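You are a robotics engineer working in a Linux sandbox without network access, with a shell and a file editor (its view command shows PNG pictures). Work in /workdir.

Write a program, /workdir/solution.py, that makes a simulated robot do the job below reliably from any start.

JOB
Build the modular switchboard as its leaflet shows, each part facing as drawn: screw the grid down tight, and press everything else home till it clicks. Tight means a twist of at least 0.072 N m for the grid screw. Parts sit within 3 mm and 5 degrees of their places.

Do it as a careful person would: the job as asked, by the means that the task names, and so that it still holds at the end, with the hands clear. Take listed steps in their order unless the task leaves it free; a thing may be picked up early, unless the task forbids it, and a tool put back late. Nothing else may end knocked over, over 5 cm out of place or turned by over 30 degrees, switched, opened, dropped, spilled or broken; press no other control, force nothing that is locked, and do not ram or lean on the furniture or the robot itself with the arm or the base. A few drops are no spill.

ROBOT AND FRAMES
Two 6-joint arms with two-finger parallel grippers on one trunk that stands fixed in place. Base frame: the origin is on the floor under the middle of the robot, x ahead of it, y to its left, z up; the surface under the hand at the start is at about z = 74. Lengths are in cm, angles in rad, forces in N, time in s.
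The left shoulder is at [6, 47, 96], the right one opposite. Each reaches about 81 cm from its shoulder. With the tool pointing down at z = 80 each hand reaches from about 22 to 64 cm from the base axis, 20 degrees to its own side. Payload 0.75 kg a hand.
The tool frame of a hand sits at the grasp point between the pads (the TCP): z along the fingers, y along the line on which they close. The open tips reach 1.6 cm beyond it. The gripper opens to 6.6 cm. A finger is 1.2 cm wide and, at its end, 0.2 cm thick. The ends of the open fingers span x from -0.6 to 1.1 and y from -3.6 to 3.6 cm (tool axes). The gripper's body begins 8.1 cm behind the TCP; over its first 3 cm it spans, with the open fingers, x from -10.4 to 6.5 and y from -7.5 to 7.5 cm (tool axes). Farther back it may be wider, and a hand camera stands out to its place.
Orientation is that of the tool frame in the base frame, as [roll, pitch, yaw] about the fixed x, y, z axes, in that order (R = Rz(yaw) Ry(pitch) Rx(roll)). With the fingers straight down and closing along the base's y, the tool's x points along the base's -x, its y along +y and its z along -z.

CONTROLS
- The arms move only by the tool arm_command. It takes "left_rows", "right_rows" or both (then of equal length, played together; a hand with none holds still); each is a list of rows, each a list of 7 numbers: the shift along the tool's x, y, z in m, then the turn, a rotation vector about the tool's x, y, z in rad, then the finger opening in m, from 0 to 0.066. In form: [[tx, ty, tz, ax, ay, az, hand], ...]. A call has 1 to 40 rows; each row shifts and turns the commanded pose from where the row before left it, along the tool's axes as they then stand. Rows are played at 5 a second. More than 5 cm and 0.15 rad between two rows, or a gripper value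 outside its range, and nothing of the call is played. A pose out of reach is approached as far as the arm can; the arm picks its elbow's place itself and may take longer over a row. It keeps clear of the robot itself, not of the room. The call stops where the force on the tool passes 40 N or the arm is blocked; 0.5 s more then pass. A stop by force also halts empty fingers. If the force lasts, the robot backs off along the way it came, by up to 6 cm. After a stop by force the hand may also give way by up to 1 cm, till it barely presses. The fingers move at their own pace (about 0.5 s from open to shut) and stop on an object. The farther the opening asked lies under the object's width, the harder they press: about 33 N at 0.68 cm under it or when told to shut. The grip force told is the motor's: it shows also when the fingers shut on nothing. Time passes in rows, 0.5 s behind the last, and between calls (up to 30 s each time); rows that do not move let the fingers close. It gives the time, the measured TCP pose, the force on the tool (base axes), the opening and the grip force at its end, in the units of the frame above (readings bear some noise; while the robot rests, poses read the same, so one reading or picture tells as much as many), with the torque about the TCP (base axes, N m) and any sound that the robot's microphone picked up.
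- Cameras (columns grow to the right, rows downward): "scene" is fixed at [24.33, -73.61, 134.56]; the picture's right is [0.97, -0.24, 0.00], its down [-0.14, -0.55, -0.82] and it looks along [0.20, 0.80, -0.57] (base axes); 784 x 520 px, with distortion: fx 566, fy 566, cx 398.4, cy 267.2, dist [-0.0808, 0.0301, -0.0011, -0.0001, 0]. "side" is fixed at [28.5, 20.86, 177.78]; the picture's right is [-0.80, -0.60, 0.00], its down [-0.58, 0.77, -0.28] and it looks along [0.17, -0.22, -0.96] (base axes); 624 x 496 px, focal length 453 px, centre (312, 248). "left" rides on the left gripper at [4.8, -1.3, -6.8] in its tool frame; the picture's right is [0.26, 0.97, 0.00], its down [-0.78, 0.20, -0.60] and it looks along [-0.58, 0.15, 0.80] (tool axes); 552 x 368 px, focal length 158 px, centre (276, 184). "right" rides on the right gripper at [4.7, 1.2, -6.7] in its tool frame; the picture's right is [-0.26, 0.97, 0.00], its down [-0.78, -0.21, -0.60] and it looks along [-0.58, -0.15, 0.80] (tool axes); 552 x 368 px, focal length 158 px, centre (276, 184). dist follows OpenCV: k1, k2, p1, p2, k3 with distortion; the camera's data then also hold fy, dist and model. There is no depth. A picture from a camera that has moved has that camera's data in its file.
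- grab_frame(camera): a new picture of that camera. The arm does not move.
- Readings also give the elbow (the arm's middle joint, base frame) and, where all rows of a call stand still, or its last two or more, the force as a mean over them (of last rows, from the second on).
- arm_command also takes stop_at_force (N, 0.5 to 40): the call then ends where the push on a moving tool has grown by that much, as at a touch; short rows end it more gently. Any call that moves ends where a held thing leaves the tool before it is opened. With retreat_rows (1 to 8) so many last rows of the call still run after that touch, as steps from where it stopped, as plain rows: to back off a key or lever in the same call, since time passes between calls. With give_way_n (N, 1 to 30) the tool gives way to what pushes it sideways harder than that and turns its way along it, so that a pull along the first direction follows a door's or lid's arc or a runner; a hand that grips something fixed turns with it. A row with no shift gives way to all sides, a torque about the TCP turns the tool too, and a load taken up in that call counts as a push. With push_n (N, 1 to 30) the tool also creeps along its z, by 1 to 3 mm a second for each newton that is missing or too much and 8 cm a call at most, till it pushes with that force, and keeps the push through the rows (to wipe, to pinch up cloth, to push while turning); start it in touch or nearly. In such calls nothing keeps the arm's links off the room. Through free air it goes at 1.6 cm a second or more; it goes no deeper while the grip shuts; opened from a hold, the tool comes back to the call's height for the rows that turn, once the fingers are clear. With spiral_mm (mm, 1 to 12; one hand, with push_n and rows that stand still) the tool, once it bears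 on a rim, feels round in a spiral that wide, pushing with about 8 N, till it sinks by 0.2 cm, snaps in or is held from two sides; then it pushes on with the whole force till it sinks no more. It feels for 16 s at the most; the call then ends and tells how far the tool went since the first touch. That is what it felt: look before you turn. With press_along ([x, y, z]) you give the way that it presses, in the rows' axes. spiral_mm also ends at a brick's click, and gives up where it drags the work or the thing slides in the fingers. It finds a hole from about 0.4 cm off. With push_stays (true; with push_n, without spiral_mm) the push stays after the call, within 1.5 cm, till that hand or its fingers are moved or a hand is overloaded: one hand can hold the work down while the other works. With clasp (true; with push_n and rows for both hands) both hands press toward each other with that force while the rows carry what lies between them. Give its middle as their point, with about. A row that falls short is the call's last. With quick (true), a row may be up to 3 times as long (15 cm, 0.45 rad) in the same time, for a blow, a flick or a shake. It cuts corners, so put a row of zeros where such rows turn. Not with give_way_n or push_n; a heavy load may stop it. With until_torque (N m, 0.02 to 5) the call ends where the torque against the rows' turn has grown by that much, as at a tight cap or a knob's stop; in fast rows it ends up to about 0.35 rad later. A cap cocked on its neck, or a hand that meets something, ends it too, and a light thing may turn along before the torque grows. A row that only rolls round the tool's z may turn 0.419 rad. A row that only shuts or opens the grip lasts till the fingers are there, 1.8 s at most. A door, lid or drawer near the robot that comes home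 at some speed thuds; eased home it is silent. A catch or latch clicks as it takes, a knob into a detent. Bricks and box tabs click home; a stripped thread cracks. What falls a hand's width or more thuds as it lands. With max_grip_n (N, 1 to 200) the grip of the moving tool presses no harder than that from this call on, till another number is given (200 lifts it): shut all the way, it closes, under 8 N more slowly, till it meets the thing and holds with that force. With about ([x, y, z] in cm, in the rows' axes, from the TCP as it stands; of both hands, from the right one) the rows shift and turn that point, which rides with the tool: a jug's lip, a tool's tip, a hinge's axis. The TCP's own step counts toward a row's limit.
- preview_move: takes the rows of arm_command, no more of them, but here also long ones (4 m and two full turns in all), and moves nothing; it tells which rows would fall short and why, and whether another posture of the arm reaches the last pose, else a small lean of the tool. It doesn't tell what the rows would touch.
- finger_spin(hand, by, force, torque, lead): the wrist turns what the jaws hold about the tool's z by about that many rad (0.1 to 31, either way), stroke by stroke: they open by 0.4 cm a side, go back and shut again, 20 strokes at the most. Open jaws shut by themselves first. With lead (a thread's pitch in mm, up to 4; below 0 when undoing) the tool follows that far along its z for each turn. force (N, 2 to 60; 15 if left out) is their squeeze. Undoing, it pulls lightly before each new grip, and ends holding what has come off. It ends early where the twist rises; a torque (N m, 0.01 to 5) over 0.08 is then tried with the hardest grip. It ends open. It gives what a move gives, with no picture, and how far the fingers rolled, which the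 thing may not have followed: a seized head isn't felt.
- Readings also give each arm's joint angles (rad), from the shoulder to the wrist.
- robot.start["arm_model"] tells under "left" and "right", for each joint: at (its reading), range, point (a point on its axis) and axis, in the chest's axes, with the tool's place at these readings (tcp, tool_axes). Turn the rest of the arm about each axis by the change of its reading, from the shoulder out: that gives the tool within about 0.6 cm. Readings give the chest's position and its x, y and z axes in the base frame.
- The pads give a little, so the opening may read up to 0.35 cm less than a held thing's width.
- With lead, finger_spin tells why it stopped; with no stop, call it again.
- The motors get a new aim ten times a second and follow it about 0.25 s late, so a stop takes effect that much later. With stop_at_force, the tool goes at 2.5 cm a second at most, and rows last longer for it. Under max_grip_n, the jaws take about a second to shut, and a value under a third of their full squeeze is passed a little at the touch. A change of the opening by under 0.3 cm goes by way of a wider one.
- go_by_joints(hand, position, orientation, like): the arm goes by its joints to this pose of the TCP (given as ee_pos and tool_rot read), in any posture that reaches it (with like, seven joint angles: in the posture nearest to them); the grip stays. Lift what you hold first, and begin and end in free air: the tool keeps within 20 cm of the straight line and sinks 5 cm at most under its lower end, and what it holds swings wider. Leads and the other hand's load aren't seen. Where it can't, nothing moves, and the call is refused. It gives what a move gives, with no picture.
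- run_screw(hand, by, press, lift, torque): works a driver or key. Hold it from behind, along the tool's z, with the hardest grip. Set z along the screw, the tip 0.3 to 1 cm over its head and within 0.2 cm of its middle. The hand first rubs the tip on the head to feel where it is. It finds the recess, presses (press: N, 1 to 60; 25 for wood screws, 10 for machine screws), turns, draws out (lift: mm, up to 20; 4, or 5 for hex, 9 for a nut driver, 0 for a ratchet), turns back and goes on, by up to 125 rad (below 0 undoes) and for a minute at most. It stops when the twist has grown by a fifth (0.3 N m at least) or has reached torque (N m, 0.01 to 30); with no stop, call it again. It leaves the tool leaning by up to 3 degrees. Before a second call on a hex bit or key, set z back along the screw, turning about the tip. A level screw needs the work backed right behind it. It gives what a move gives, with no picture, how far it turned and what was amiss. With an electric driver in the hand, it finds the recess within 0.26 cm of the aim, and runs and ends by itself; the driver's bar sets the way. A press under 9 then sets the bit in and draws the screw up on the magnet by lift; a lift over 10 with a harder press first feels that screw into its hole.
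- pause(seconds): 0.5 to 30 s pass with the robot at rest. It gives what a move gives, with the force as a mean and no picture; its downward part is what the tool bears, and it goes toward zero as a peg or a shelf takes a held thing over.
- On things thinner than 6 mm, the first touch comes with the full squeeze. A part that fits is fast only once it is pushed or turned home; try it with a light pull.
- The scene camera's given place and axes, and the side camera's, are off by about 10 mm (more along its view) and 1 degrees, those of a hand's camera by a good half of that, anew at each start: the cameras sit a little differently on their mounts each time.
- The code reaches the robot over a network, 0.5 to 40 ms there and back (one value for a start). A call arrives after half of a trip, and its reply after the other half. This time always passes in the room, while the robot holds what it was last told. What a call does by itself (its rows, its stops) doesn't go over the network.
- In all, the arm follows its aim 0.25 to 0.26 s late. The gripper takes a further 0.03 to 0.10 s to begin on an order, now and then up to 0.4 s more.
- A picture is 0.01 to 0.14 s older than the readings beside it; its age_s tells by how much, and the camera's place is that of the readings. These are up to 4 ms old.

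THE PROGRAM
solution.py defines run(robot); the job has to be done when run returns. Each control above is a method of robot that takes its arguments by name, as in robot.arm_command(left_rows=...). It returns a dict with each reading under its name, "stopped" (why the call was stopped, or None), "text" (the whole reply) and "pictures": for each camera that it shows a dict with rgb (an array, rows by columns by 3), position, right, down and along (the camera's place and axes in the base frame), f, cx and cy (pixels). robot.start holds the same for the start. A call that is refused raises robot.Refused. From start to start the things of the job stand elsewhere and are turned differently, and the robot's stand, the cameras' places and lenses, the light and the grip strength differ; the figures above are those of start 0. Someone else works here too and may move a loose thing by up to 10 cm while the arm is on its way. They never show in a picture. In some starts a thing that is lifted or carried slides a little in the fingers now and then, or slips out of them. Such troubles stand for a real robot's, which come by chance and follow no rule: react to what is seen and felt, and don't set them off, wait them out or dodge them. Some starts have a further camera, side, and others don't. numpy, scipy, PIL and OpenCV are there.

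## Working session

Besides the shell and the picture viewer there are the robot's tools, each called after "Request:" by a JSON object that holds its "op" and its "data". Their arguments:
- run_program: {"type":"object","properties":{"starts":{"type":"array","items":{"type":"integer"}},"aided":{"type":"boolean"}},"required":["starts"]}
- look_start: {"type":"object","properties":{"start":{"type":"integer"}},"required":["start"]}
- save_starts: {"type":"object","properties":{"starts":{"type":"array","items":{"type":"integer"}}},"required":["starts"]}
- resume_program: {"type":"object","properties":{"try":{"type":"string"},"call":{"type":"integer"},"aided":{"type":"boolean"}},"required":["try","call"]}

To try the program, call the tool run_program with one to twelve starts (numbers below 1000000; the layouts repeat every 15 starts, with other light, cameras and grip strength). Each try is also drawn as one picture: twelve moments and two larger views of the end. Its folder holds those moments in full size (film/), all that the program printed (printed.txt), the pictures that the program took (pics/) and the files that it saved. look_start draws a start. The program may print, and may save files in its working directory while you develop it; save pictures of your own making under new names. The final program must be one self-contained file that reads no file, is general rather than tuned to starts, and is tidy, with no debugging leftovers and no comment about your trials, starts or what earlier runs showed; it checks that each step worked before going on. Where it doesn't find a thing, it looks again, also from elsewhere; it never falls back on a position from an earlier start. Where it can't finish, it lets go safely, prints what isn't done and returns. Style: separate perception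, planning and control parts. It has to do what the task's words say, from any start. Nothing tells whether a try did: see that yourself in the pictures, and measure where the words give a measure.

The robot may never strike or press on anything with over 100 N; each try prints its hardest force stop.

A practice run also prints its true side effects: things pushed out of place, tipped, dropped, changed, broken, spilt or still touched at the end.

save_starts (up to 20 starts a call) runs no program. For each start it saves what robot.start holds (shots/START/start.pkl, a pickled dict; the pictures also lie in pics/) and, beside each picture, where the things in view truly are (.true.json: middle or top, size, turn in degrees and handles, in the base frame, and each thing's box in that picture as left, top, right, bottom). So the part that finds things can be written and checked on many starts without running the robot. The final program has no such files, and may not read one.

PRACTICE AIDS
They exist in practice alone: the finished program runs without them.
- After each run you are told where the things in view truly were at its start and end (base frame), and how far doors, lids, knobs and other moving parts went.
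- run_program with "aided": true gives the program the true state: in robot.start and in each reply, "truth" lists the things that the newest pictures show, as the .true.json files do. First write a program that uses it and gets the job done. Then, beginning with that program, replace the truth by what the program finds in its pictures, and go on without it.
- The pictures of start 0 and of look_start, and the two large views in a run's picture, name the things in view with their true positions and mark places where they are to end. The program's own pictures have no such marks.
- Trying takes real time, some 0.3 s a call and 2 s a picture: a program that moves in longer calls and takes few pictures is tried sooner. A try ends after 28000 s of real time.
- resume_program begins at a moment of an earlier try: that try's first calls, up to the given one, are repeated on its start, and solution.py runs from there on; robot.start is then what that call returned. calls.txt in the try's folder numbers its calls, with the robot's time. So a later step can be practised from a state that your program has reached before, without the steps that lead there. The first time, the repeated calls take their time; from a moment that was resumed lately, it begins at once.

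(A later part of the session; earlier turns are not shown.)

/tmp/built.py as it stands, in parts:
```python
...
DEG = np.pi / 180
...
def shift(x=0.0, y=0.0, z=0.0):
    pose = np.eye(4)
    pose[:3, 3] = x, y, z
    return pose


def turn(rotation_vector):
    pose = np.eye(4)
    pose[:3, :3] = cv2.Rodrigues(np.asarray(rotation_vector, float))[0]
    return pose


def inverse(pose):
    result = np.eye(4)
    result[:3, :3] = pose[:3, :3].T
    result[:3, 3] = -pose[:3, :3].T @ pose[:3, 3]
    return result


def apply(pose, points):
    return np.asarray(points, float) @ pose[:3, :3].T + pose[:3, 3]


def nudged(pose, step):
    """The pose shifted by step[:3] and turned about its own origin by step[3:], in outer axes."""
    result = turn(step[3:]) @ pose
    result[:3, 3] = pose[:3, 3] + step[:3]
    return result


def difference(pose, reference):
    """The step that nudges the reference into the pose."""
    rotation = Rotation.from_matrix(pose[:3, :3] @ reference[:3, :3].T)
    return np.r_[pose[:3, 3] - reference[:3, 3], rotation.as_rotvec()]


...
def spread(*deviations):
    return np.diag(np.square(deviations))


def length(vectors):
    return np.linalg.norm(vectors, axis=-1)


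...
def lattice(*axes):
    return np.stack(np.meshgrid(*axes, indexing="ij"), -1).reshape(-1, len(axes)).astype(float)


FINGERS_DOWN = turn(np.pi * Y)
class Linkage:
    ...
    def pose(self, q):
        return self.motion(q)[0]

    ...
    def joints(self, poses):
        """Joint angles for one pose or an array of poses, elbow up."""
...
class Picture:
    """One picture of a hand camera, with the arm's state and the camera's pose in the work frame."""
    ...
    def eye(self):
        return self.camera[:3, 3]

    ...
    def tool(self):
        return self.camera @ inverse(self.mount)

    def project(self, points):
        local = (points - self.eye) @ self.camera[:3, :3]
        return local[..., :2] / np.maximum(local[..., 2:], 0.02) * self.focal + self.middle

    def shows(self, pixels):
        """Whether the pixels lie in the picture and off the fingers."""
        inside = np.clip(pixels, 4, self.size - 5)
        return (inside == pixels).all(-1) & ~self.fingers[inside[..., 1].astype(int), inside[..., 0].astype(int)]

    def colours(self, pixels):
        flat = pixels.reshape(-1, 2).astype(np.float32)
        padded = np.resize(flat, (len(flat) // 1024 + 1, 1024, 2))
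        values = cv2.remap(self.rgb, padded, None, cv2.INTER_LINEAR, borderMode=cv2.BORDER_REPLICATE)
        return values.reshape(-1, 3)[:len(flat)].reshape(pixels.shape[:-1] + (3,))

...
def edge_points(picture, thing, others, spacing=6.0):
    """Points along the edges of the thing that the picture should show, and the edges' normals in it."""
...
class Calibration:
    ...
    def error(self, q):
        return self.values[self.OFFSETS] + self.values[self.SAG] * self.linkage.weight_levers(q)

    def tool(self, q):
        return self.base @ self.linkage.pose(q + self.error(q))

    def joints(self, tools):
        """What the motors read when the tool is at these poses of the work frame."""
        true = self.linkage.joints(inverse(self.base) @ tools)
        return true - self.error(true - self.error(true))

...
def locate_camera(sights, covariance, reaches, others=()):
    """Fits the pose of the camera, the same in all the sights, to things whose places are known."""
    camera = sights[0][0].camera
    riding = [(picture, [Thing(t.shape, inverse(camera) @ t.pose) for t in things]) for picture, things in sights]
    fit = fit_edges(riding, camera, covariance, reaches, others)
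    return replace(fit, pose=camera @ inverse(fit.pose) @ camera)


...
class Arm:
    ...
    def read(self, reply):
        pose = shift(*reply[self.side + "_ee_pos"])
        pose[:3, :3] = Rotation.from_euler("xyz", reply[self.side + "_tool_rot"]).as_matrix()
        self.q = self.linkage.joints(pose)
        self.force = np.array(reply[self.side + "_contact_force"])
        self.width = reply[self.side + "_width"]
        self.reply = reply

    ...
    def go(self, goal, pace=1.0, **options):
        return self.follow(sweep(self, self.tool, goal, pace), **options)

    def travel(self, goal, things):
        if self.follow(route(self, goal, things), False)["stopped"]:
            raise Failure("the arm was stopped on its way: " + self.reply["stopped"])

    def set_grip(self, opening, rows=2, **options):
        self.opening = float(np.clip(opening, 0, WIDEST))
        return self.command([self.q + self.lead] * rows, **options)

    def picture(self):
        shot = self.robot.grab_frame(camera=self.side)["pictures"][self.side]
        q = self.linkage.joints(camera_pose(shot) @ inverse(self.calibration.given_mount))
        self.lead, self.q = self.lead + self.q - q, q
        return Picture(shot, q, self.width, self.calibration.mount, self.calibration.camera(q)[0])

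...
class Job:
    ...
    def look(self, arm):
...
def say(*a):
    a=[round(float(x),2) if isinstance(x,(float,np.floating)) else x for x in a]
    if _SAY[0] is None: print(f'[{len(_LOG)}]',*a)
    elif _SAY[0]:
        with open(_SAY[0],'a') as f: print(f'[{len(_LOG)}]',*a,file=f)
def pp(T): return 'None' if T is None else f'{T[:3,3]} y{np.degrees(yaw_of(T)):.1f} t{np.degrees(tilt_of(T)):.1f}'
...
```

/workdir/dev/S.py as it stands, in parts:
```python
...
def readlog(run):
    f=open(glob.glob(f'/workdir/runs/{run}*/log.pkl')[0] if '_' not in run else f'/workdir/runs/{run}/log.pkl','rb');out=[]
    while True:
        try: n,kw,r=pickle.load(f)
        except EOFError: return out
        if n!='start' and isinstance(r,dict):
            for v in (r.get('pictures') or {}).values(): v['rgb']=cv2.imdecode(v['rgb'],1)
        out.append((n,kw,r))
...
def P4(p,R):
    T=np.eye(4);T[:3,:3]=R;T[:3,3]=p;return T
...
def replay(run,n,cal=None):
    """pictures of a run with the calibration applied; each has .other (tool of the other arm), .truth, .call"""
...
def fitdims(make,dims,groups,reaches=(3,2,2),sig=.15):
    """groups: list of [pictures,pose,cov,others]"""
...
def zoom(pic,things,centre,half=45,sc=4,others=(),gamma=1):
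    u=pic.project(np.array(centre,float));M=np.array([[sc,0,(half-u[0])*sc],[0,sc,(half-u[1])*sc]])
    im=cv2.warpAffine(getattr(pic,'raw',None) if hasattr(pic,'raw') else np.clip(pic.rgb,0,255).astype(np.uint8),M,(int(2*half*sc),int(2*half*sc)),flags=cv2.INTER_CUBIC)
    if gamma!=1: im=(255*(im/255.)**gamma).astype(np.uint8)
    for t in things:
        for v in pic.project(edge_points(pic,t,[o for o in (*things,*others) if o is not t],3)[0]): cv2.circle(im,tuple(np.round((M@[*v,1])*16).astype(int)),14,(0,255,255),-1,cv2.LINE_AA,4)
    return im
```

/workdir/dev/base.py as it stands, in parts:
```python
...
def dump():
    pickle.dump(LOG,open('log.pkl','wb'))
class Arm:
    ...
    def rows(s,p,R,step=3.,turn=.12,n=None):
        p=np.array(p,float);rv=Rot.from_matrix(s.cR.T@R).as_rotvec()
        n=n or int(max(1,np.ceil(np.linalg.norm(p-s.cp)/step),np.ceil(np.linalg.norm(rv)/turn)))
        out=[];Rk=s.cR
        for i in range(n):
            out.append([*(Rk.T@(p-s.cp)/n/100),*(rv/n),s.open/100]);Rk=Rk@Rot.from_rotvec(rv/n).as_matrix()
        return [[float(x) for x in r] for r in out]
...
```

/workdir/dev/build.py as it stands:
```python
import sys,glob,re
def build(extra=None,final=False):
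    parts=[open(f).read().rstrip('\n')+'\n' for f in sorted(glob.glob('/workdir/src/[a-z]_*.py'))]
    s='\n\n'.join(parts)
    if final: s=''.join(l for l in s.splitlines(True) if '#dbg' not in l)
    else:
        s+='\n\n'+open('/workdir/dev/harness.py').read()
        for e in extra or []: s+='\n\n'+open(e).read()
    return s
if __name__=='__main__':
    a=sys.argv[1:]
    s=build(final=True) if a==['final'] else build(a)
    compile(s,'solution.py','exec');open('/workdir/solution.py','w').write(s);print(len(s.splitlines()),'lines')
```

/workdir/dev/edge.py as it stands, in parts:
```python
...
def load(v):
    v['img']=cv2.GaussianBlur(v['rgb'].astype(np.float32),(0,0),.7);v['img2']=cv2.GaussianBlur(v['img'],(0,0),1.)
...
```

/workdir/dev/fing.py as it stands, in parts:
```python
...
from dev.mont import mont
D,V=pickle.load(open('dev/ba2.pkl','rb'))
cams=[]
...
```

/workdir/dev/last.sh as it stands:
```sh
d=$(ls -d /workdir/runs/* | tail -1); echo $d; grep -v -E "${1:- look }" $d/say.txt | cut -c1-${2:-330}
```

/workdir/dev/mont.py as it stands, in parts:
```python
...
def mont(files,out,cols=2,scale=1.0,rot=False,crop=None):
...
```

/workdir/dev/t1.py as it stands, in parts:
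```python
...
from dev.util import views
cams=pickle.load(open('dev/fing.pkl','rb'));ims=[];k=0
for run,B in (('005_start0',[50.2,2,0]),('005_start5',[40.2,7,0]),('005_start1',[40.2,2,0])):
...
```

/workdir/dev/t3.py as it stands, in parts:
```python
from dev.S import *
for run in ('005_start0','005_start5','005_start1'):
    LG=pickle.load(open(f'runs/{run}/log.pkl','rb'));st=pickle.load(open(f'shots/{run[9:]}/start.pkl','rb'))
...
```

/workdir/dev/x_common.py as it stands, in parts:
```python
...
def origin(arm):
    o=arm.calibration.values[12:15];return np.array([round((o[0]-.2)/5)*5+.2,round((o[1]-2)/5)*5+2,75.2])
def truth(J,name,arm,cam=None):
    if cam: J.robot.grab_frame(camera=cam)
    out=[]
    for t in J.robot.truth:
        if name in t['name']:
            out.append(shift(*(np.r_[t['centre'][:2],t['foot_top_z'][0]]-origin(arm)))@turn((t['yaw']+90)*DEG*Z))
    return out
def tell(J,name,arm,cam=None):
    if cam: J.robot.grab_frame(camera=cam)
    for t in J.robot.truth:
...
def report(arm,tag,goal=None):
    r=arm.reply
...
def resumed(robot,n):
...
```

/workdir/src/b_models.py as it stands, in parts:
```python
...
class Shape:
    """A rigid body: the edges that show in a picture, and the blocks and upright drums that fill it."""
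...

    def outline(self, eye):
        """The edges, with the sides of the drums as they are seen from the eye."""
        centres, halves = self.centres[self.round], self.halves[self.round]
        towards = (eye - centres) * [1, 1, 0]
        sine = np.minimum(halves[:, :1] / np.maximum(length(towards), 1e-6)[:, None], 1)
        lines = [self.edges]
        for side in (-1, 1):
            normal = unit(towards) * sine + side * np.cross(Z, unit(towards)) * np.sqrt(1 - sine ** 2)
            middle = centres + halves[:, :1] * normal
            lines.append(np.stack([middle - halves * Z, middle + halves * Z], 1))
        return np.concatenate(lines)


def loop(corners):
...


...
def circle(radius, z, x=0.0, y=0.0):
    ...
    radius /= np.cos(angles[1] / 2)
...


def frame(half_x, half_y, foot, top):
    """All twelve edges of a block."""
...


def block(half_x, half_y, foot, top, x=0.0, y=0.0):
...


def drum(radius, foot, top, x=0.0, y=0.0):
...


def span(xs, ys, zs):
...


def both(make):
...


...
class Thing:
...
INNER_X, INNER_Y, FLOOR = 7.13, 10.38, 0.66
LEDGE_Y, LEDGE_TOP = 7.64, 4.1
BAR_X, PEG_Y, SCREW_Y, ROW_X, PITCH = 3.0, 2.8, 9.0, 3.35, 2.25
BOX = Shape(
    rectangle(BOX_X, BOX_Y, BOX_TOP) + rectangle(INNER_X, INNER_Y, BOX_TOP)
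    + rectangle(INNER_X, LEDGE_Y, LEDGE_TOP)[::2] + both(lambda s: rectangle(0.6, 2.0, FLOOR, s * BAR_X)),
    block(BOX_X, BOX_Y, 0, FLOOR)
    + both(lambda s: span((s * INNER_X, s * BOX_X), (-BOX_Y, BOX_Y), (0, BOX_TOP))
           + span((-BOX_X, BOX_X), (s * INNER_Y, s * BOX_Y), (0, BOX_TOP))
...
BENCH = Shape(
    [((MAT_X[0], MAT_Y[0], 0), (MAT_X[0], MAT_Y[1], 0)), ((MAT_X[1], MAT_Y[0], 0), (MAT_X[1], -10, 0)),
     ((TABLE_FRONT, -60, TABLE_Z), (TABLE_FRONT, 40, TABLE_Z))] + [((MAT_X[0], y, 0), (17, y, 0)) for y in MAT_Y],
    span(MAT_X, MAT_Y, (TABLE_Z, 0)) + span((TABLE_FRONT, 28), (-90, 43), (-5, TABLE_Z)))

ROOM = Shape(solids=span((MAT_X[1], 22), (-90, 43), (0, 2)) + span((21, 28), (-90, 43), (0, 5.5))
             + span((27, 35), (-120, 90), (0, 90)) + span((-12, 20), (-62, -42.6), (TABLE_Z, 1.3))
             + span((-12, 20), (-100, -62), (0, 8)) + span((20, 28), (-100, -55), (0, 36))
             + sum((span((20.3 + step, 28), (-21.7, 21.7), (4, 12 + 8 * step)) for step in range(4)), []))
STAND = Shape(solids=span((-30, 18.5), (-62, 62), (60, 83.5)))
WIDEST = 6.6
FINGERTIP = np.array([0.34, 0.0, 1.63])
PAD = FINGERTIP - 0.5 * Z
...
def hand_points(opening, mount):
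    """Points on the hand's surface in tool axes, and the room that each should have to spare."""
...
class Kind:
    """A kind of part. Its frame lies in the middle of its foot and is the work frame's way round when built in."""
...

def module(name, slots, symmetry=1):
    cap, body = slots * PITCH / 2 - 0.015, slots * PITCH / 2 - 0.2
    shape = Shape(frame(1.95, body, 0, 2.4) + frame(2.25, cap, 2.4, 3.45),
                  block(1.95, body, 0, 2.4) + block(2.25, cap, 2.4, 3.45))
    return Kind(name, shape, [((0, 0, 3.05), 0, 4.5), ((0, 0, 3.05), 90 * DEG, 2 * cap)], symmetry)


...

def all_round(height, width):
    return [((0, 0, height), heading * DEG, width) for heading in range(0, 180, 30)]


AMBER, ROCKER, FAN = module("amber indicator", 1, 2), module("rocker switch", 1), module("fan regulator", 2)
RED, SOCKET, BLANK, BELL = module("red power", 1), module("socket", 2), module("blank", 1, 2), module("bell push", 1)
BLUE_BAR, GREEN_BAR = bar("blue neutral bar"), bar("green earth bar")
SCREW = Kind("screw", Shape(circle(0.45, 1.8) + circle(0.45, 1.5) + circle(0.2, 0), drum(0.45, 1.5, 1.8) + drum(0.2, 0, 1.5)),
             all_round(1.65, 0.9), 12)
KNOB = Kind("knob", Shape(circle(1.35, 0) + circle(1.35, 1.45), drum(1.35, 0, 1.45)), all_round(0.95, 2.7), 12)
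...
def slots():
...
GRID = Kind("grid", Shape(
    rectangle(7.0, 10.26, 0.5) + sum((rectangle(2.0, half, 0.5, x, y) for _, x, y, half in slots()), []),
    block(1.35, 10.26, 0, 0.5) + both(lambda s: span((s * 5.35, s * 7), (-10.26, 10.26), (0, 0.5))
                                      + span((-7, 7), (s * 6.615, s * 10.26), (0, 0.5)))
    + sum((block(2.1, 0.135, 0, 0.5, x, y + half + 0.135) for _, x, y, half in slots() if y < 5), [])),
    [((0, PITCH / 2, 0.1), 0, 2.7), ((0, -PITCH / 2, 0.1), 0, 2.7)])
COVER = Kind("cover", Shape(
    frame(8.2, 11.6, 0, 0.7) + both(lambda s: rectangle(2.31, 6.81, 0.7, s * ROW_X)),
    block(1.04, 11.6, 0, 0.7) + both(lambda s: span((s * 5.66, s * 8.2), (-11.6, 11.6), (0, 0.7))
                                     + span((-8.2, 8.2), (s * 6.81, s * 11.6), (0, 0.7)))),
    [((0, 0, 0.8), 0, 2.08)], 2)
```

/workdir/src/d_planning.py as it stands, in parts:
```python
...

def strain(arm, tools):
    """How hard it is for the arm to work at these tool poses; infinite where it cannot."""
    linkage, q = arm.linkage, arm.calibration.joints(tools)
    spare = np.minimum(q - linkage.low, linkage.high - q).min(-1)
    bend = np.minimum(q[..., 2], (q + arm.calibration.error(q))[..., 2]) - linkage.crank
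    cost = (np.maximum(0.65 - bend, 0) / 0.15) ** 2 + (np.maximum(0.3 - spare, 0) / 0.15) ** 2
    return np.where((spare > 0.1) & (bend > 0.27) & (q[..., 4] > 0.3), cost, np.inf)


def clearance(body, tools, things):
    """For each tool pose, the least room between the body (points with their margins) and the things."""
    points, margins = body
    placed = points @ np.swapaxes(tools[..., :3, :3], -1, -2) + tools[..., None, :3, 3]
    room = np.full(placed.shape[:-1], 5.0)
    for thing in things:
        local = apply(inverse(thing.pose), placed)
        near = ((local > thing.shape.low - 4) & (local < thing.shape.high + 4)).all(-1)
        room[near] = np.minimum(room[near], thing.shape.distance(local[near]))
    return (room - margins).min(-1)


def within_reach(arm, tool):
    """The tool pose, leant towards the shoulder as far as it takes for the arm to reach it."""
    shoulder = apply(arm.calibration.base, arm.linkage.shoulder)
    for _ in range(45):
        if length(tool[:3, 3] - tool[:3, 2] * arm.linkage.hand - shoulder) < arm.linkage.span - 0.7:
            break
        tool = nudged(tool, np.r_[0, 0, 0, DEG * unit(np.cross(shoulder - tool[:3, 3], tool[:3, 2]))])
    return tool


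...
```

```bash
cd /workdir && cat > dev/calls.py <<'E'
from dev.S import *
LG=readlog(sys.argv[1])
for rg in sys.argv[2:]:
    a,b=map(int,rg.split('-'))
    for i in range(a,b+1):
        n,kw,r=LG[i]
        if n=='grab_frame': continue
        s=kw.get('hand') or ('left' if 'left_rows' in kw else 'right');rows=np.array(kw.get(s+'_rows',[[0]*7]))
        print(i,len(rows),rows[:,:3].sum(0)*100,{k:v for k,v in kw.items() if 'rows' not in k},r[s+'_ee_pos'],np.delete(r[s+'_joint angles'],2),r[s+'_contact_force'],r[s+'_width'],[l for l in r['text'].split('\n') if not l.startswith(('left_','right_','chest','clock','truth','stops so')) and 'joints allow' not in l])
E
python3 -m dev.calls 010 14-20 53-61
```

```text
14 16 [ 20.17 -18.31  -2.3 ] {} [37.65, 1.83, 85.18] [ 1.    0.97  0.69 -0.02  1.47  2.59] [0.6, 0.5, 2.3] 1.73 []
16 4 [-0.13 -0.62  3.91] {} [37.17, 1.7, 81.19] [1.   0.98 0.81 0.   1.33 2.58] [-0.2, -0.4, 1.8] 1.73 []
17 1 [0.09 0.06 0.98] {} [37.13, 1.6, 79.82] [1.   1.   0.81 0.   1.32 2.58] [-5.7, -8.1, 1.6] 1.73 []
18 1 [0.21 0.09 0.12] {} [37.26, 1.85, 79.66] [1.   1.03 0.77 0.   1.34 2.58] [-6.3, -8.9, 0.2] 1.73 []
19 1 [-0.06 -0.05  0.25] {} [37.24, 1.74, 78.49] [1.   1.03 0.81 0.   1.29 2.59] [7.3, 11.9, -2.0] 1.7 []
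20 1 [ 0.08 -0.03 -0.71] {} [37.16, 1.66, 78.55] [1.   1.02 0.81 0.   1.29 2.58] [7.7, 9.1, -3.8] 1.7 []
53 11 [19.34 -9.29  0.82] {} [43.09, 1.01, 84.61] [ 0.92  1.17  0.32 -0.    1.61  2.49] [-4.3, -6.5, -0.6] 1.67 ['right hand out of reach, approached as far as the arm can: row 11 (row 11: joint 2 at its end (1 is at the shoulder); short by 0.3 cm and 0.035 rad)']
55 4 [-0.05 -0.52  3.43] {} [42.87, 0.99, 81.47] [0.91 1.24 0.29 0.01 1.6  2.49] [-5.2, -5.3, 1.5] 1.67 []
56 2 [ 0.07 -0.09  1.24] {} [42.76, 0.98, 79.82] [0.91 1.23 0.36 0.01 1.54 2.49] [-4.3, -5.6, 1.6] 1.67 []
57 2 [ 0.06 -0.02  0.09] {} [43.02, 1.35, 79.65] [0.92 1.23 0.36 0.01 1.51 2.49] [-0.8, -1.3, 1.0] 1.67 []
58 2 [-0.33 -0.29  0.2 ] {} [42.78, 1.06, 79.33] [0.92 1.23 0.39 0.01 1.51 2.49] [-1.6, -2.2, 0.8] 1.67 []
59 2 [-0.03 -0.06  0.09] {} [42.63, 0.89, 79.04] [0.92 1.21 0.43 0.01 1.49 2.49] [-7.4, -7.4, -0.3] 1.67 []
61 2 [0. 0. 0.] {'push_n': 15, 'spiral_mm': 5} [42.38, 0.73, 78.36] [0.92 1.15 0.56 0.   1.4  2.48] [8.1, 12.3, 8.3] 1.67 ['right hand out of reach, approached as far as the arm can: row 2 (row 2: joint 2 at its end (1 is at the shoulder); short by 0.0 cm and 0.0 rad)', 'the right tool went since the first touch: [-0.3, -0.19, -0.26]']
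```

```bash
cd /workdir && python3 - <<'E'
s=open('src/d_planning.py').read()
a=s.index('def strain(');b=s.index('def clearance(')
s=s[:a]+'''def strain(arm, tools):
    """How hard it is for the arm to work finely at these tool poses; infinite where it cannot get there."""
    linkage, q = arm.linkage, arm.calibration.joints(tools)
    spare = (np.minimum(q - linkage.low, linkage.high - q) / [0.1, 0.04, 0.1, 0.1, 0.06, 0.15]).min(-1)
    bend = np.minimum(q[..., 2], (q + arm.calibration.error(q))[..., 2]) - linkage.crank
    stretch = 1 / np.sin(np.maximum(bend, 0.1) / 2)
    cost = 0.5 * np.maximum(stretch - 2, 0) ** 2 + np.maximum(2 - spare, 0) ** 2
    return np.where((spare > 1) & (bend > 0.3) & (q[..., 4] > 0.3) & (abs(q[..., 3]) < 1.6), cost, np.inf)


'''+s[b:]
s=s.replace("arm.linkage.span - 0.7","arm.linkage.span - 1.2")
s+='''

def grasps(kind):
    """Tool poses in the part's frame that hold it, and the part's width between the pads."""
    tools, widths = [], []
    for (point, heading, width), half, pitch in itertools.product(kind.grips, (0, np.pi), range(-180, 180, 9)):
        tools.append(shift(*point) @ turn((heading + half + np.pi / 2) * Z) @ turn(pitch * DEG * Y)
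                     @ FINGERS_DOWN @ shift(*-PAD))
        widths.append(width)
    return np.array(tools), np.array(widths)


def posture_cost(arm, tools):
    tilt = np.arccos(np.clip(-tools[..., 2, 2], -1, 1))
    camera_high = np.maximum(tools[..., 2, 0], 0)
    cost = strain(arm, tools) + (tilt / (30 * DEG)) ** 2 + (tools[..., 2, 1] / 0.15) ** 2 + 2 * camera_high
    return np.where((tilt < 56 * DEG) & (abs(tools[..., 2, 1]) < 0.4), cost, np.inf)


def crowding_cost(arm, tools, opening, things):
    """The cost of the hand's nearness to things while it comes straight down to the tool poses."""
    body = hand_points(min(opening, WIDEST), arm.calibration.mount)
    room = np.min([clearance(body, shift(z=rise) @ tools, things) for rise in (0, 1, 2.5, 4.5)], 0)
    return np.where(room > -0.1, (np.maximum(0.5 - room, 0) / 0.3) ** 2, np.inf)


def grasp_costs(arm, tools, widths, things):
    """For tool poses, the last axis of which runs over the grasps, what it costs to hold the part so."""
    costs = posture_cost(arm, tools)
    for width in set(widths):
        chosen = (costs < 30) & (widths == width)
        costs[chosen] += crowding_cost(arm, tools[chosen], width + FINGER_GAP, things)
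    return np.where(costs < 30, costs, np.inf)


FINGER_GAP = 1.1
SIDE_LEANS = np.array([shift(*PAD) @ turn(lean * DEG * X) @ shift(*-PAD) for lean in (0, -7, 7, -14, 14, -21, 21)])


@dataclass
class Carry:
    arm: object
    take: np.ndarray  # the tool in the part's frame as the fingers close
    held: np.ndarray  # the part in the tool's frame once they have closed
    width: float
    goal: np.ndarray
    cost: float


def plan_carry(arms, kind, pose, goals, things):
    tools, widths = grasps(kind)
    best = None
    for arm in arms:
        takes = grasp_costs(arm, pose @ tools @ SIDE_LEANS[:, None], widths, things)
        for goal in goals:
            total = takes.min(0) + 1.5 * grasp_costs(arm, goal @ tools, widths, things)
            i = total.argmin()
            if best is None or total[i] < best.cost:
                best = Carry(arm, tools[i] @ SIDE_LEANS[takes[:, i].argmin()], inverse(tools[i]), widths[i], goal, total[i])
    return best
'''
open('src/d_planning.py','w').write(s)
s=open('src/b_models.py').read()
s=s.replace('''    def outline(self, eye):''','''    def surface(self):
        """Points on the block that bounds the body."""
        return lattice(*(np.linspace(a, b, int((b - a) / 2) + 2) for a, b in zip(self.low, self.high)))

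    def outline(self, eye):''')
open('src/b_models.py','w').write(s)
E
cat >> dev/x_common.py <<'E'
def kind_of(n):
    for key,k in (('module grid',GRID),('blue',BLUE_BAR),('green',GREEN_BAR),('screw',SCREW),('amber',AMBER),('rocker',ROCKER),('knob',KNOB),('fan',FAN),('red p',RED),('socket',SOCKET),('blank',BLANK),('bell',BELL),('cover',COVER)):
        if key in n: return k
def true_parts(T,o):
    out=[]
    for t in T:
        k=kind_of(t['name'])
        if k: p=Thing(k.shape,shift(*(np.r_[t['centre'][:2],t['foot_top_z'][0]]-o))@turn((t['yaw']+90)*DEG*Z));p.kind=k;p.tilt=t['tilt'];p.name=t['name'];out.append(p)
    return out
def lower(arm,goal,heights=(1.6,.8,.4,.15,0),gain=.7):
    for h in heights:
        d=difference(shift(z=h)@goal,arm.tool)
        if d[2]>0 and h>0: continue
        d[:2]*=gain;d[2]=min(d[2],0)
        if length(d[3:])<.008: d[3:]=0
        arm.go(nudged(arm.tool,d),.3)
    report(arm,'lowered',goal)
def xthings(J,but): return [*J.landmarks,Thing(ROOM),Thing(STAND,J.arms[0].calibration.base)]+[p for p in J.parts if p is not but]
def xtake(J,part,goal,arms=None,**kw):
    k=part.kind;goals=[goal@turn(2*np.pi*i/k.symmetry*Z) for i in range(k.symmetry)];th=xthings(J,part)
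    c=plan_carry(arms or J.arms,k,part.pose,[shift(z=.4)@g for g in goals],th);c.goal=shift(z=-.4)@c.goal;arm=c.arm
    say('PLAN',k.name,arm.side,c.cost,'take z',(part.pose@c.take)[:3,2],'put z',(c.goal@inverse(c.held))[:3,2],'q',arm.calibration.joints(c.goal@inverse(c.held)))
    for o in J.arms:
        if o is not arm and length(difference(o.tool,o.rest)[:3])>5: o.travel(o.rest,xthings(J,None))
    g=part.pose@c.take;arm.opening=min(6.6,c.width+1.1)
    arm.travel(shift(z=4)@g,xthings(J,None));J.look(arm)
    lower(arm,g);arm.set_grip(0,4,**kw);report(arm,'grip');arm.picture()
    d=difference(inverse(arm.tool)@part.pose,inverse(c.take));c.held=shift(d[0],0,d[2])@c.held
    arm.go(shift(z=6)@g,.5);arm.load=Thing(k.shape,c.held);arm.picture()
    return c
def xhover(J,part,c,h,off=(0,0)):
    arm=c.arm;g=shift(*off,h)@c.goal@inverse(c.held)
    arm.travel(shift(z=3)@g,xthings(J,part));p=arm.picture();lower(arm,g);p=arm.picture();tell(J,part.name,arm);say('   believed',pp(arm.tool@c.held))
    return g
def down(arm): return (-arm.tool[2,:3]).tolist()
def xrelease(J,part,c,gap=.8):
    arm=c.arm;arm.set_grip(c.width+gap,3);report(arm,'open');arm.load=None;arm.go(shift(z=6)@arm.tool,.4);part.pose=c.goal;arm.picture();tell(J,part.name,arm)
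E
cat > dev/x3.py <<'E'
def experiment(robot):
    J=resumed(robot,1);L,R=J.arms
    import json;J.parts=true_parts(json.load(open('/workdir/shots/1/pics/000_scene.true.json'))['things'],origin(R))
    get=lambda k:[p for p in J.parts if p.kind is k]
    for part,goal,h,off,kw in ((get(GREEN_BAR)[0],shift(-3,0,FLOOR),1.2,(.15,-.15),dict(push_n=12,spiral_mm=4)),(get(BLUE_BAR)[0],shift(3,0,FLOOR),1.2,(0,0),dict(push_n=12,spiral_mm=4)),(get(GRID)[0],shift(0,0,LEDGE_TOP),1.4,(0,0),dict(push_n=8,spiral_mm=4))):
        c=xtake(J,part,goal);arm=c.arm;xhover(J,part,c,h,off)
        arm.set_grip(0,2,press_along=down(arm),**kw);report(arm,'spiral');say('   believed',pp(arm.tool@c.held));arm.picture();tell(J,part.name,arm)
        xrelease(J,part,c)
    part=get(SCREW)[0];c=xtake(J,part,shift(0,-9,4.1));arm=c.arm;xhover(J,part,c,1.0)
E
python3 dev/build.py dev/x_common.py dev/x3.py
```

```text
1064 lines
```

Request:
{"op": "resume_program", "data": {"try": "007_start1", "call": 64, "aided": true}}

```text
start 1: the program ran to its end; ended at 117 s after 1 calls; force stops 0; side effects: none; picture: runs/013_start1/film.png
truly, at the start (base frame, cm): grey module grid middle [36.2, 29.0, 77.6], turned -90.0 degrees; blue neutral bar middle [52.2, -18.5, 75.9], turned -90.0 degrees; green earth bar middle [57.2, -18.5, 75.9], turned -90.0 degrees; grid screw middle [46.6, -26.8, 76.1], turned 159.0 degrees; grid screw middle [54.9, -10.8, 76.1], turned 31.0 degrees; amber indicator module middle [36.4, -33.0, 76.9], turned 134.0 degrees; white rocker switch middle [30.6, -13.4, 76.9], turned -138.0 degrees; white rocker switch middle [40.0, -27.4, 76.9], turned -90.0 degrees; white rocker switch middle [26.7, -6.2, 75.7], turned -2.0 degrees; fan regulator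 middle [51.6, -26.8, 77.4], turned -89.0 degrees; red power switch middle [32.5, -27.4, 76.9], turned -90.0 degrees; socket module middle [42.3, -20.7, 76.9], turned -10.0 degrees; cream blank module middle [29.3, -36.9, 76.9], turned 103.0 degrees; white rocker switch middle [43.4, -14.3, 76.9], turned -132.0 degrees; grey bell push middle [33.8, -22.0, 76.9], turned 25.0 degrees; white cover plate middle [51.8, 29.0, 77.7], turned -90.0 degrees
truly, at the end (base frame, cm): grey module grid middle [36.2, 29.0, 77.6], turned -90.0 degrees; blue neutral bar middle [52.2, -18.5, 75.9], turned -90.0 degrees; green earth bar middle [57.2, -18.5, 75.9], turned -90.0 degrees; grid screw middle [46.6, -26.8, 76.1], turned 159.0 degrees; grid screw middle [54.9, -10.8, 76.1], turned 31.0 degrees; amber indicator module middle [36.4, -33.0, 76.9], turned 134.0 degrees; white rocker switch middle [30.6, -13.4, 76.9], turned -138.0 degrees; white rocker switch middle [40.0, -27.4, 76.9], turned -90.0 degrees; white rocker switch middle [26.7, -6.2, 75.7], turned -2.0 degrees; fan regulator middle [51.6, -26.8, 77.4], turned -89.0 degrees; red power switch middle [32.5, -27.4, 76.9], turned -90.0 degrees; socket module middle [42.3, -20.7, 76.9], turned -10.0 degrees; cream blank module middle [29.3, -36.9, 76.9], turned 103.0 degrees; white rocker switch middle [43.4, -14.3, 76.9], turned -132.0 degrees; grey bell push middle [33.8, -22.0, 76.9], turned 25.0 degrees; white cover plate middle [51.8, 29.0, 77.7], turned -90.0 degrees
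 ~~~~~~~~~~~~~~~~~~~~~~~~~~~~~~~~^^^^^^^^^^^^^^^^^
  File "solution.py", line 1061, in experiment
    c=xtake(J,part,goal);arm=c.arm;xhover(J,part,c,h,off)
  File "solution.py", line 1042, in xtake
    arm.travel(shift(z=4)@g,xthings(J,None));J.look(arm)
    ~~~~~~~~~~^^^^^^^^^^^^^^^^^^^^^^^^^^^^^^
  File "solution.py", line 856, in travel
    if self.follow(route(self, goal, things), False)["stopped"]:
                   ~~~~~^^^^^^^^^^^^^^^^^^^^
  File "solution.py", line 711, in route
    raise Failure("there is no free way for the arm")
<run_path>.Failure: there is no free way for the arm
```

```bash
cd /workdir && sh dev/last.sh
```

```text
/workdir/runs/013_start1
[1] PLAN green earth bar left inf take z [0. 0. 1.] put z [0. 0. 1.] q [ 0.96  2.01  0.19 -3.13  2.23  0.59]
[1] Traceback (most recent call last):
  File "solution.py", line 959, in run
    try: globals().get('experiment',_run)(Recorder(robot))
         ~~~~~~~~~~~~~~~~~~~~~~~~~~~~~~~~^^^^^^^^^^^^^^^^^
  File "solution.py", line 1061, in experiment
    c=xtake(J,part,goal);arm=c.arm;xhover(J,part,c,h,off)
  File "solution.py", line 1042, in xtake
    arm.travel(shift(z=4)@g,xthings(J,None));J.look(arm)
    ~~~~~~~~~~^^^^^^^^^^^^^^^^^^^^^^^^^^^^^^
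  File "solution.py", line 856, in travel
    if self.follow(route(self, goal, things), False)["stopped"]:
                   ~~~~~^^^^^^^^^^^^^^^^^^^^
  File "solution.py", line 711, in route
    raise Failure("there is no free way for the arm")
<run_path>.Failure: there is no free way for the arm

[1] real 1.53 cpu 0.74
```

```bash
cd /workdir && cat > dev/t6.py <<'E'
from dev.S import *
PP=replay('007_start1',1)+replay('010_start1',1);LM=[Thing(BOX),Thing(BENCH)]
for p in PP: p.camera=locate_camera([(p,LM)],spread(.1,.1,.1,.004,.004,.004),(4,2)).pose
P={p.call:p for p in PP}
def leaf(x0,z0,x1,z1,y,sx,sz,rx,rz): return Shape(loop([(x0,-y,z0),(x0,y,z0),(x1,y,z1),(x1,-y,z1)]))
A=[p for p in PP[:28] if p.eye[2]<32]
best=[]
for x0 in np.arange(20,24,.3):
  for z0 in np.arange(4,7.5,.3):
    t=Thing(Shape([((x0,-20,z0),(x0,20,z0))]));sc=0
    for p in A:
        pts,nr=edge_points(p,t,LM,20)
        if len(pts): sc+=(p.colours(p.project(pts+.4*Z))[:,2]-p.colours(p.project(pts-.4*Z))[:,2]).sum()
    best.append((sc,x0,z0))
print(np.array(sorted(best)[-3:]));_,x0,z0=max(best);best=[]
for sl in np.arange(.05,.35,.02):
  for y in np.arange(19.5,23,.2):
    sc=0
    for s in(-1,1):
      t=Thing(Shape([((x0,s*y,z0),(x0+sl*25,s*y,z0+25))]))
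      for p in A:
        pts,nr=edge_points(p,t,LM,20)
        if len(pts): sc+=(p.colours(p.project(pts-s*.4*Y))[:,2]-p.colours(p.project(pts+s*.4*Y))[:,2]).sum()
    best.append((sc,sl,y))
print(np.array(sorted(best)[-3:]))
ims=[zoom(P[5],[],(17,-20.5,1),50,3.5),zoom(P[44],[],(12,-20.5,1),60,3),zoom(P[52],[],apply(P[52].tool,FINGERTIP),70,2.5),zoom(P[21],[],apply(P[21].tool,FINGERTIP),70,2.5),zoom(P[40],[],(0,0,1),70,2.5),zoom(P[5],[],(14.7,-12.8,1),20,9),zoom(P[44],[],(15.8,-30,1),45,4),zoom(P[44],[],(11.4,-28.8,2),60,3)]
mont(ims,'v/m.png',4)
E
python3 -m dev.t6
```

```text
[[8932.42   20.9     4.3 ]
 [9555.56   20.6     4.3 ]
 [9561.38   21.2     4.  ]]
[[2258.59    0.13   20.5 ]
 [2282.05    0.13   20.7 ]
 [2327.19    0.11   20.5 ]]
```

View /workdir/v/m.png

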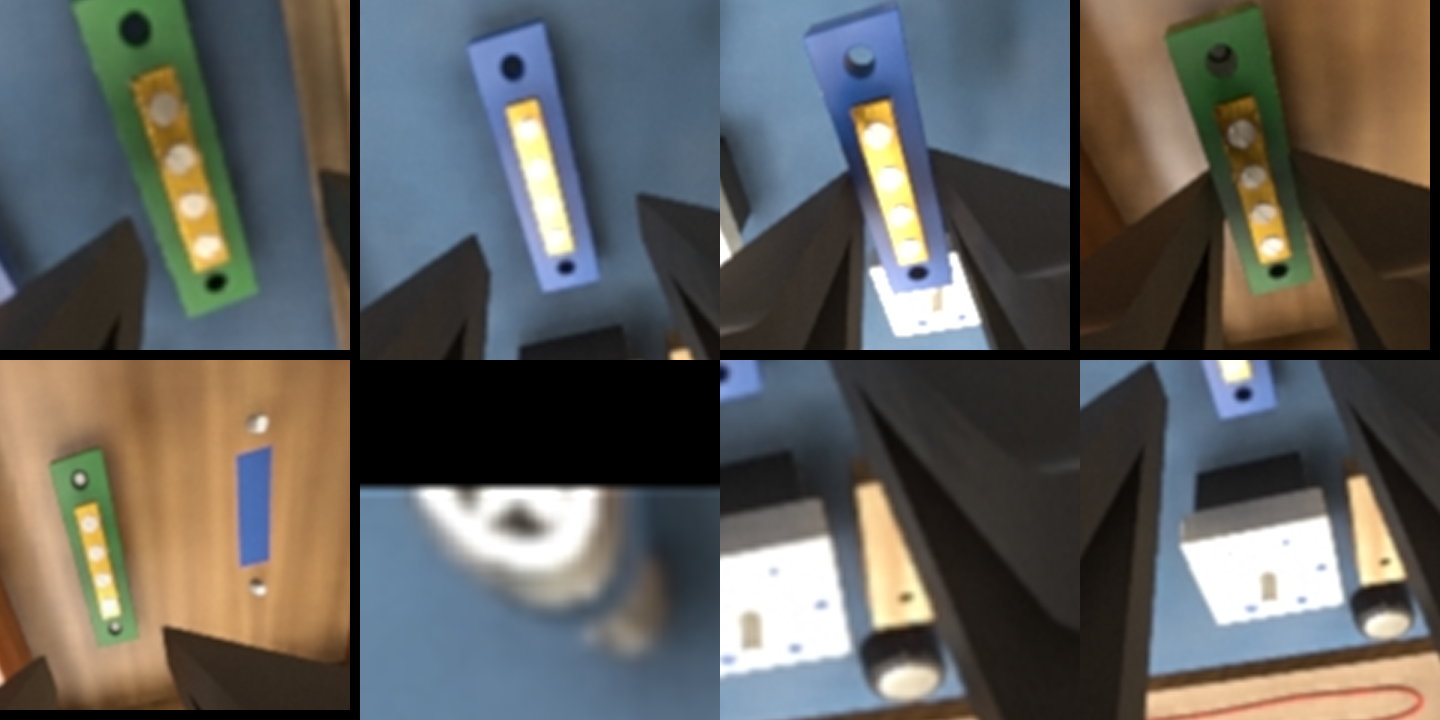

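```bash
cd /workdir && cat > dev/mk5.py <<'E'
from dev.S import *
D,V=pickle.load(open('dev/ba2.pkl','rb'));cams=pickle.load(open('dev/fing.pkl','rb'));out=[]
for v in V:
    k=['005_start0','005_start5','005_start1'].index(v['run'])*2+(v['side']=='right')
    if v['fit']['good']>.6*v['fit']['n'] and v['fit']['good']>50:
        o=v['B']+[0,0,75.2];out.append(dict(png=cv2.imencode('.png',v['rgb'])[1],k=k,w=v['w'],mount=P4(cams[k]['c'],cams[k]['R']),camera=P4(v['fit']['p']-o,v['fit']['R']),truth=v['truth'],origin=o))
pickle.dump(out,open('dev/set5.pkl','wb'));print(len(out))
E
python3 -m dev.mk5; cat >> dev/S.py <<'E'
def set5(ks=range(6)):
    out=[]
    for d in pickle.load(open('/workdir/dev/set5.pkl','rb')):
        if d['k'] in ks:
            raw=cv2.imdecode(d['png'],1);p=Picture(dict(rgb=raw,f=157.9,cx=276,cy=184),None,d['w'],d['mount'],d['camera']);p.raw=raw;p.k=d['k'];p.truth=d['truth'];p.origin=d['origin'];out.append(p)
    return out
E
cat > dev/t7.py <<'E'
from dev.S import *
LM=[Thing(BOX),Thing(BENCH)]
def mod(bx,by,cz,cx,cy,tz): return Shape(frame(bx,by,0,cz)+frame(cx,cy,cz,tz),block(bx,by,0,cz)+block(cx,cy,cz,tz))
def barm(hx,hy,z,sx,sy,sz,r,py): return Shape(frame(hx,hy,0,z)+frame(sx,sy,z,sz)+circle(r,z,0,py)+circle(r,z,0,-py),block(hx,hy,0,z)+block(sx,sy,z,sz))
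def scr(R,z0,z1,r): return Shape(circle(R,z1)+circle(R,z0)+circle(r,0),drum(R,z0,z1)+drum(r,0,z0))
N=dict(bx=1.95,by=.92,cz=2.5,cx=2.25,cy=1.11,tz=3.45);W=dict(N,by=2.05,cy=2.24)
for k in(1,3,5):
  PP=set5([k]);print('cam',k)
  for kinds,mk,d in (((ROCKER,),mod,N),((BLANK,AMBER),mod,N),((BELL,RED),mod,N),((SOCKET,FAN),mod,W),((GREEN_BAR,),barm,dict(hx=.9,hy=3.5,z=.95,sx=.4,sy=2,sz=1.35,r=.28,py=2.8)),((SCREW,),scr,dict(R=.45,z0=1.45,z1=1.8,r=.2))):
    G={}
    for p in PP:
        parts=true_parts(p.truth,p.origin)
        for t in parts:
            if t.kind in kinds and length(t.pose[:3,3]-p.eye)<21 and p.shows(p.project(t.pose[:3,3])): G.setdefault(tuple(t.pose[:3,3]),[[],t.pose,spread(.1,.1,.03,.01,.01,.02),LM+[o for o in parts if o is not t]])[0].append(p)
    G=[[[p],*g[1:]] for g in G.values() for p in g[0]];G=sorted(G,key=lambda g:length(g[0][0].eye-g[1][:3,3]))[:14]
    print(kinds[0].name,len(G),end=' ');fitdims(mk,d,G)
E
time python3 -m dev.t7
```

```text
345
cam 1
rocker switch 14 {'bx': 1.92, 'by': 0.92, 'cz': 2.3, 'cx': 2.24, 'cy': 1.1, 'tz': 3.51} 0.06
blank 14 {'bx': 1.94, 'by': 0.91, 'cz': 2.25, 'cx': 2.24, 'cy': 1.09, 'tz': 3.52} 0.13
bell push 14 {'bx': 1.91, 'by': 0.93, 'cz': 2.18, 'cx': 2.22, 'cy': 1.06, 'tz': 3.51} 0.14
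socket 14 {'bx': 1.9, 'by': 1.98, 'cz': 2.34, 'cx': 2.23, 'cy': 2.22, 'tz': 3.57} 0.1
green earth bar 0 {'hx': 0.9, 'hy': 3.5, 'z': 0.95, 'sx': 0.4, 'sy': 2.0, 'sz': 1.35, 'r': 0.28, 'py': 2.8} 0.0
screw 14 {'R': 0.38, 'z0': 1.69, 'z1': 1.69, 'r': 0.17} 0.09
cam 3
rocker switch 14 {'bx': 1.93, 'by': 0.91, 'cz': 2.25, 'cx': 2.25, 'cy': 1.11, 'tz': 3.49} 0.11
blank 14 {'bx': 1.93, 'by': 0.91, 'cz': 2.28, 'cx': 2.25, 'cy': 1.1, 'tz': 3.54} 0.1
bell push 14 {'bx': 1.92, 'by': 0.92, 'cz': 2.26, 'cx': 2.22, 'cy': 1.1, 'tz': 3.56} 0.12
socket 14 {'bx': 1.89, 'by': 2.03, 'cz': 2.3, 'cx': 2.26, 'cy': 2.24, 'tz': 3.53} 0.1
green earth bar 2 {'hx': 0.92, 'hy': 3.5, 'z': 1.03, 'sx': 0.39, 'sy': 2.07, 'sz': 1.36, 'r': 0.26, 'py': 2.8} 0.11
screw 4 {'R': 0.41, 'z0': 1.3, 'z1': 1.68, 'r': 0.21} 0.18
cam 5
rocker switch 14 {'bx': 1.91, 'by': 0.9, 'cz': 2.29, 'cx': 2.26, 'cy': 1.12, 'tz': 3.53} 0.1
blank 8 {'bx': 1.9, 'by': 0.91, 'cz': 2.32, 'cx': 2.25, 'cy': 1.11, 'tz': 3.58} 0.11
bell push 14 {'bx': 1.92, 'by': 0.91, 'cz': 2.26, 'cx': 2.24, 'cy': 1.1, 'tz': 3.53} 0.16
socket 14 {'bx': 1.93, 'by': 2.04, 'cz': 2.26, 'cx': 2.26, 'cy': 2.24, 'tz': 3.52} 0.12
green earth bar 0 {'hx': 0.9, 'hy': 3.5, 'z': 0.95, 'sx': 0.4, 'sy': 2.0, 'sz': 1.35, 'r': 0.28, 'py': 2.8} 0.0
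screw 10 {'R': 0.4, 'z0': 1.71, 'z1': 1.71, 'r': 0.18} 0.12
real	0m34.393s
user	0m56.433s
sys	0m0.311s
```

```bash
cd /workdir && python3 - <<'E'
s=open('src/b_models.py').read()
a=s.index('def module(');b=s.index('def all_round(')
s=s[:a]+'''CAP_FOOT, CAP_TOP = 2.3, 3.5


def module(name, slots, symmetry=1):
    cap, body = slots * PITCH / 2 - 0.015, slots * PITCH / 2 - 0.215
    shape = Shape(frame(1.92, body, 0, CAP_FOOT) + frame(2.25, cap, CAP_FOOT, CAP_TOP),
                  block(1.92, body, 0, CAP_FOOT) + block(2.25, cap, CAP_FOOT, CAP_TOP))
    return Kind(name, shape, [((0, 0, 3.0), 0, 4.5), ((0, 0, 3.0), 90 * DEG, 2 * cap)], symmetry)


def bar(name):
    shape = Shape(frame(0.9, 3.5, 0, 1) + frame(0.39, 2.07, 1, 1.35) + both(lambda s: circle(0.27, 1, 0, s * PEG_Y)),
                  block(0.9, 3.5, 0, 1) + block(0.39, 2.07, 1, 1.35))
    return Kind(name, shape, [((0, 0, 0.8), 0, 1.8)], 2)


'''+s[b:]
s=s.replace("circle(0.45, 1.8) + circle(0.45, 1.5) + circle(0.2, 0), drum(0.45, 1.5, 1.8) + drum(0.2, 0, 1.5)","circle(0.44, 1.75) + circle(0.44, 1.4) + circle(0.18, 0), drum(0.44, 1.4, 1.75) + drum(0.18, 0, 1.4)")
s=s.replace("span((21, 28), (-90, 43), (0, 5.5))","span((21, 28), (-90, 43), (0, 4.5))")
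s=s.replace("span((20.3 + step, 28), (-21.7, 21.7), (4, 12 + 8 * step)) for step in range(4)","span((20.9 + 0.6 * step, 28), (-21, 21), (4, 9 + 5 * step)) for step in range(6)")
open('src/b_models.py','w').write(s)
s=open('src/d_planning.py').read()
s=s.replace("shift(*PAD) @ turn(lean * DEG * X) @ shift(*-PAD) for","shift(*PAD - 0.014 * abs(lean) * Z) @ turn(lean * DEG * X) @ shift(*-PAD)\n                       for")
open('src/d_planning.py','w').write(s)
E
cat > dev/t8.py <<'E'
from dev.S import *
class Rb(Stub):
    def pause(s,seconds): return s.start
J=resumed(Rb(None),1);L,R=J.arms
J.parts=true_parts(json.load(open('/workdir/shots/1/pics/000_scene.true.json'))['things'],origin(R))
G={GREEN_BAR:shift(-3,0,FLOOR),BLUE_BAR:shift(3,0,FLOOR),GRID:shift(0,0,4.1),SCREW:shift(0,9,4.1),COVER:shift(0,0,5)}|{k:shift(x,y,2.3) for k,x,y,_ in slots()}
for part in J.parts:
    k=part.kind;t=time.time();c=plan_carry(J.arms,k,part.pose,[shift(z=.4)@G[k]@turn(2*np.pi*i/k.symmetry*Z) for i in range(k.symmetry)],xthings(J,part))
    say(k.name,c.arm.side,c.cost,(part.pose@c.take)[:3,2],(c.goal@inverse(c.held))[:3,2],c.width,time.time()-t)
E
python3 -m dev.t8; python3 dev/build.py dev/x_common.py dev/x3.py
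```

```text
[0] grid left 0.24 [ 0.  0. -1.] [ 0.  0. -1.] 2.7 0.52
[0] blue neutral bar right 5.56 [ 0.    0.16 -0.99] [ 0.    0.16 -0.99] 1.8 0.24
[0] green earth bar right 5.72 [ 0.24  0.15 -0.96] [ 0.    0.16 -0.99] 1.8 0.2
[0] screw right 3.79 [ 0.09 -0.58 -0.81] [ 0.29  0.51 -0.81] 0.9 4.02
[0] screw right 3.73 [ 0.28  0.51 -0.81] [ 0.29  0.51 -0.81] 0.9 3.01
[0] amber indicator right 4.11 [-0.41  0.42 -0.81] [ 0.    0.59 -0.81] 4.5 0.51
[0] rocker switch right 0.13 [-0.  0. -1.] [-0.  0. -1.] 2.22 0.55
[0] rocker switch right 0.12 [-0. -0. -1.] [-0. -0. -1.] 4.5 0.49
[0] rocker switch right 0.12 [ 0. -0. -1.] [-0. -0. -1.] 4.5 0.6
[0] fan regulator right 0.57 [-0.    0.16 -0.99] [ 0.    0.16 -0.99] 4.5 0.42
[0] red power right 1.99 [ 0.    0.31 -0.95] [ 0.    0.31 -0.95] 4.5 0.46
[0] socket right 0.98 [-0.3   0.05 -0.95] [ 0.    0.31 -0.95] 4.5 0.49
[0] blank right 0.31 [ 0.04 -0.15 -0.99] [ 0.    0.16 -0.99] 4.5 0.48
[0] rocker switch right 0.13 [-0.  0. -1.] [-0.  0. -1.] 2.22 0.47
[0] bell push right 0.01 [ 0.  0. -1.] [-0. -0. -1.] 4.5 0.46
[0] cover left 0.31 [-0.   -0.16 -0.99] [-0.   -0.16 -0.99] 2.08 0.3
1070 lines
```

Request:
{"op": "resume_program", "data": {"try": "007_start1", "call": 64, "aided": true}}

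```text
start 1: the program ran to its end; ended at 245 s after 94 calls; force stops 0; side effects: grid screw is still touched; picture: runs/014_start1/film.png
truly, at the start (base frame, cm): grey module grid middle [36.2, 29.0, 77.6], turned -90.0 degrees; blue neutral bar middle [52.2, -18.5, 75.9], turned -90.0 degrees; green earth bar middle [57.2, -18.5, 75.9], turned -90.0 degrees; grid screw middle [46.6, -26.8, 76.1], turned 159.0 degrees; grid screw middle [54.9, -10.8, 76.1], turned 31.0 degrees; amber indicator module middle [36.4, -33.0, 76.9], turned 134.0 degrees; white rocker switch middle [30.6, -13.4, 76.9], turned -138.0 degrees; white rocker switch middle [40.0, -27.4, 76.9], turned -90.0 degrees; white rocker switch middle [26.7, -6.2, 75.7], turned -2.0 degrees; fan regulator middle [51.6, -26.8, 77.4], turned -89.0 degrees; red power switch middle [32.5, -27.4, 76.9], turned -90.0 degrees; socket module middle [42.3, -20.7, 76.9], turned -10.0 degrees; cream blank module middle [29.3, -36.9, 76.9], turned 103.0 degrees; white rocker switch middle [43.4, -14.3, 76.9], turned -132.0 degrees; grey bell push middle [33.8, -22.0, 76.9], turned 25.0 degrees; white cover plate middle [51.8, 29.0, 77.7], turned -90.0 degrees
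truly, at the end (base frame, cm): grey module grid middle [40.0, 2.2, 79.5], turned -90.0 degrees; blue neutral bar middle [43.1, 2.1, 76.5], turned -90.0 degrees; green earth bar middle [37.1, 2.1, 76.5], turned -90.0 degrees; grid screw middle [40.2, -7.0, 81.0], turned -90.0 degrees; grid screw middle [54.9, -10.8, 76.1], turned 30.0 degrees; amber indicator module middle [36.4, -33.0, 76.9], turned 134.0 degrees; white rocker switch middle [30.6, -13.4, 76.9], turned -138.0 degrees; white rocker switch middle [40.0, -27.4, 76.9], turned -90.0 degrees; white rocker switch middle [26.7, -6.2, 75.7], turned -2.0 degrees; fan regulator middle [51.6, -26.8, 77.4], turned -89.0 degrees; red power switch middle [32.5, -27.4, 76.9], turned -90.0 degrees; socket module middle [42.3, -20.7, 76.9], turned -9.0 degrees; cream blank module middle [29.3, -36.9, 76.9], turned 103.0 degrees; white rocker switch middle [43.4, -14.3, 76.9], turned -132.0 degrees; grey bell push middle [33.8, -22.0, 76.9], turned 25.0 degrees; white cover plate middle [51.8, 29.0, 77.7], turned -90.0 degrees
```

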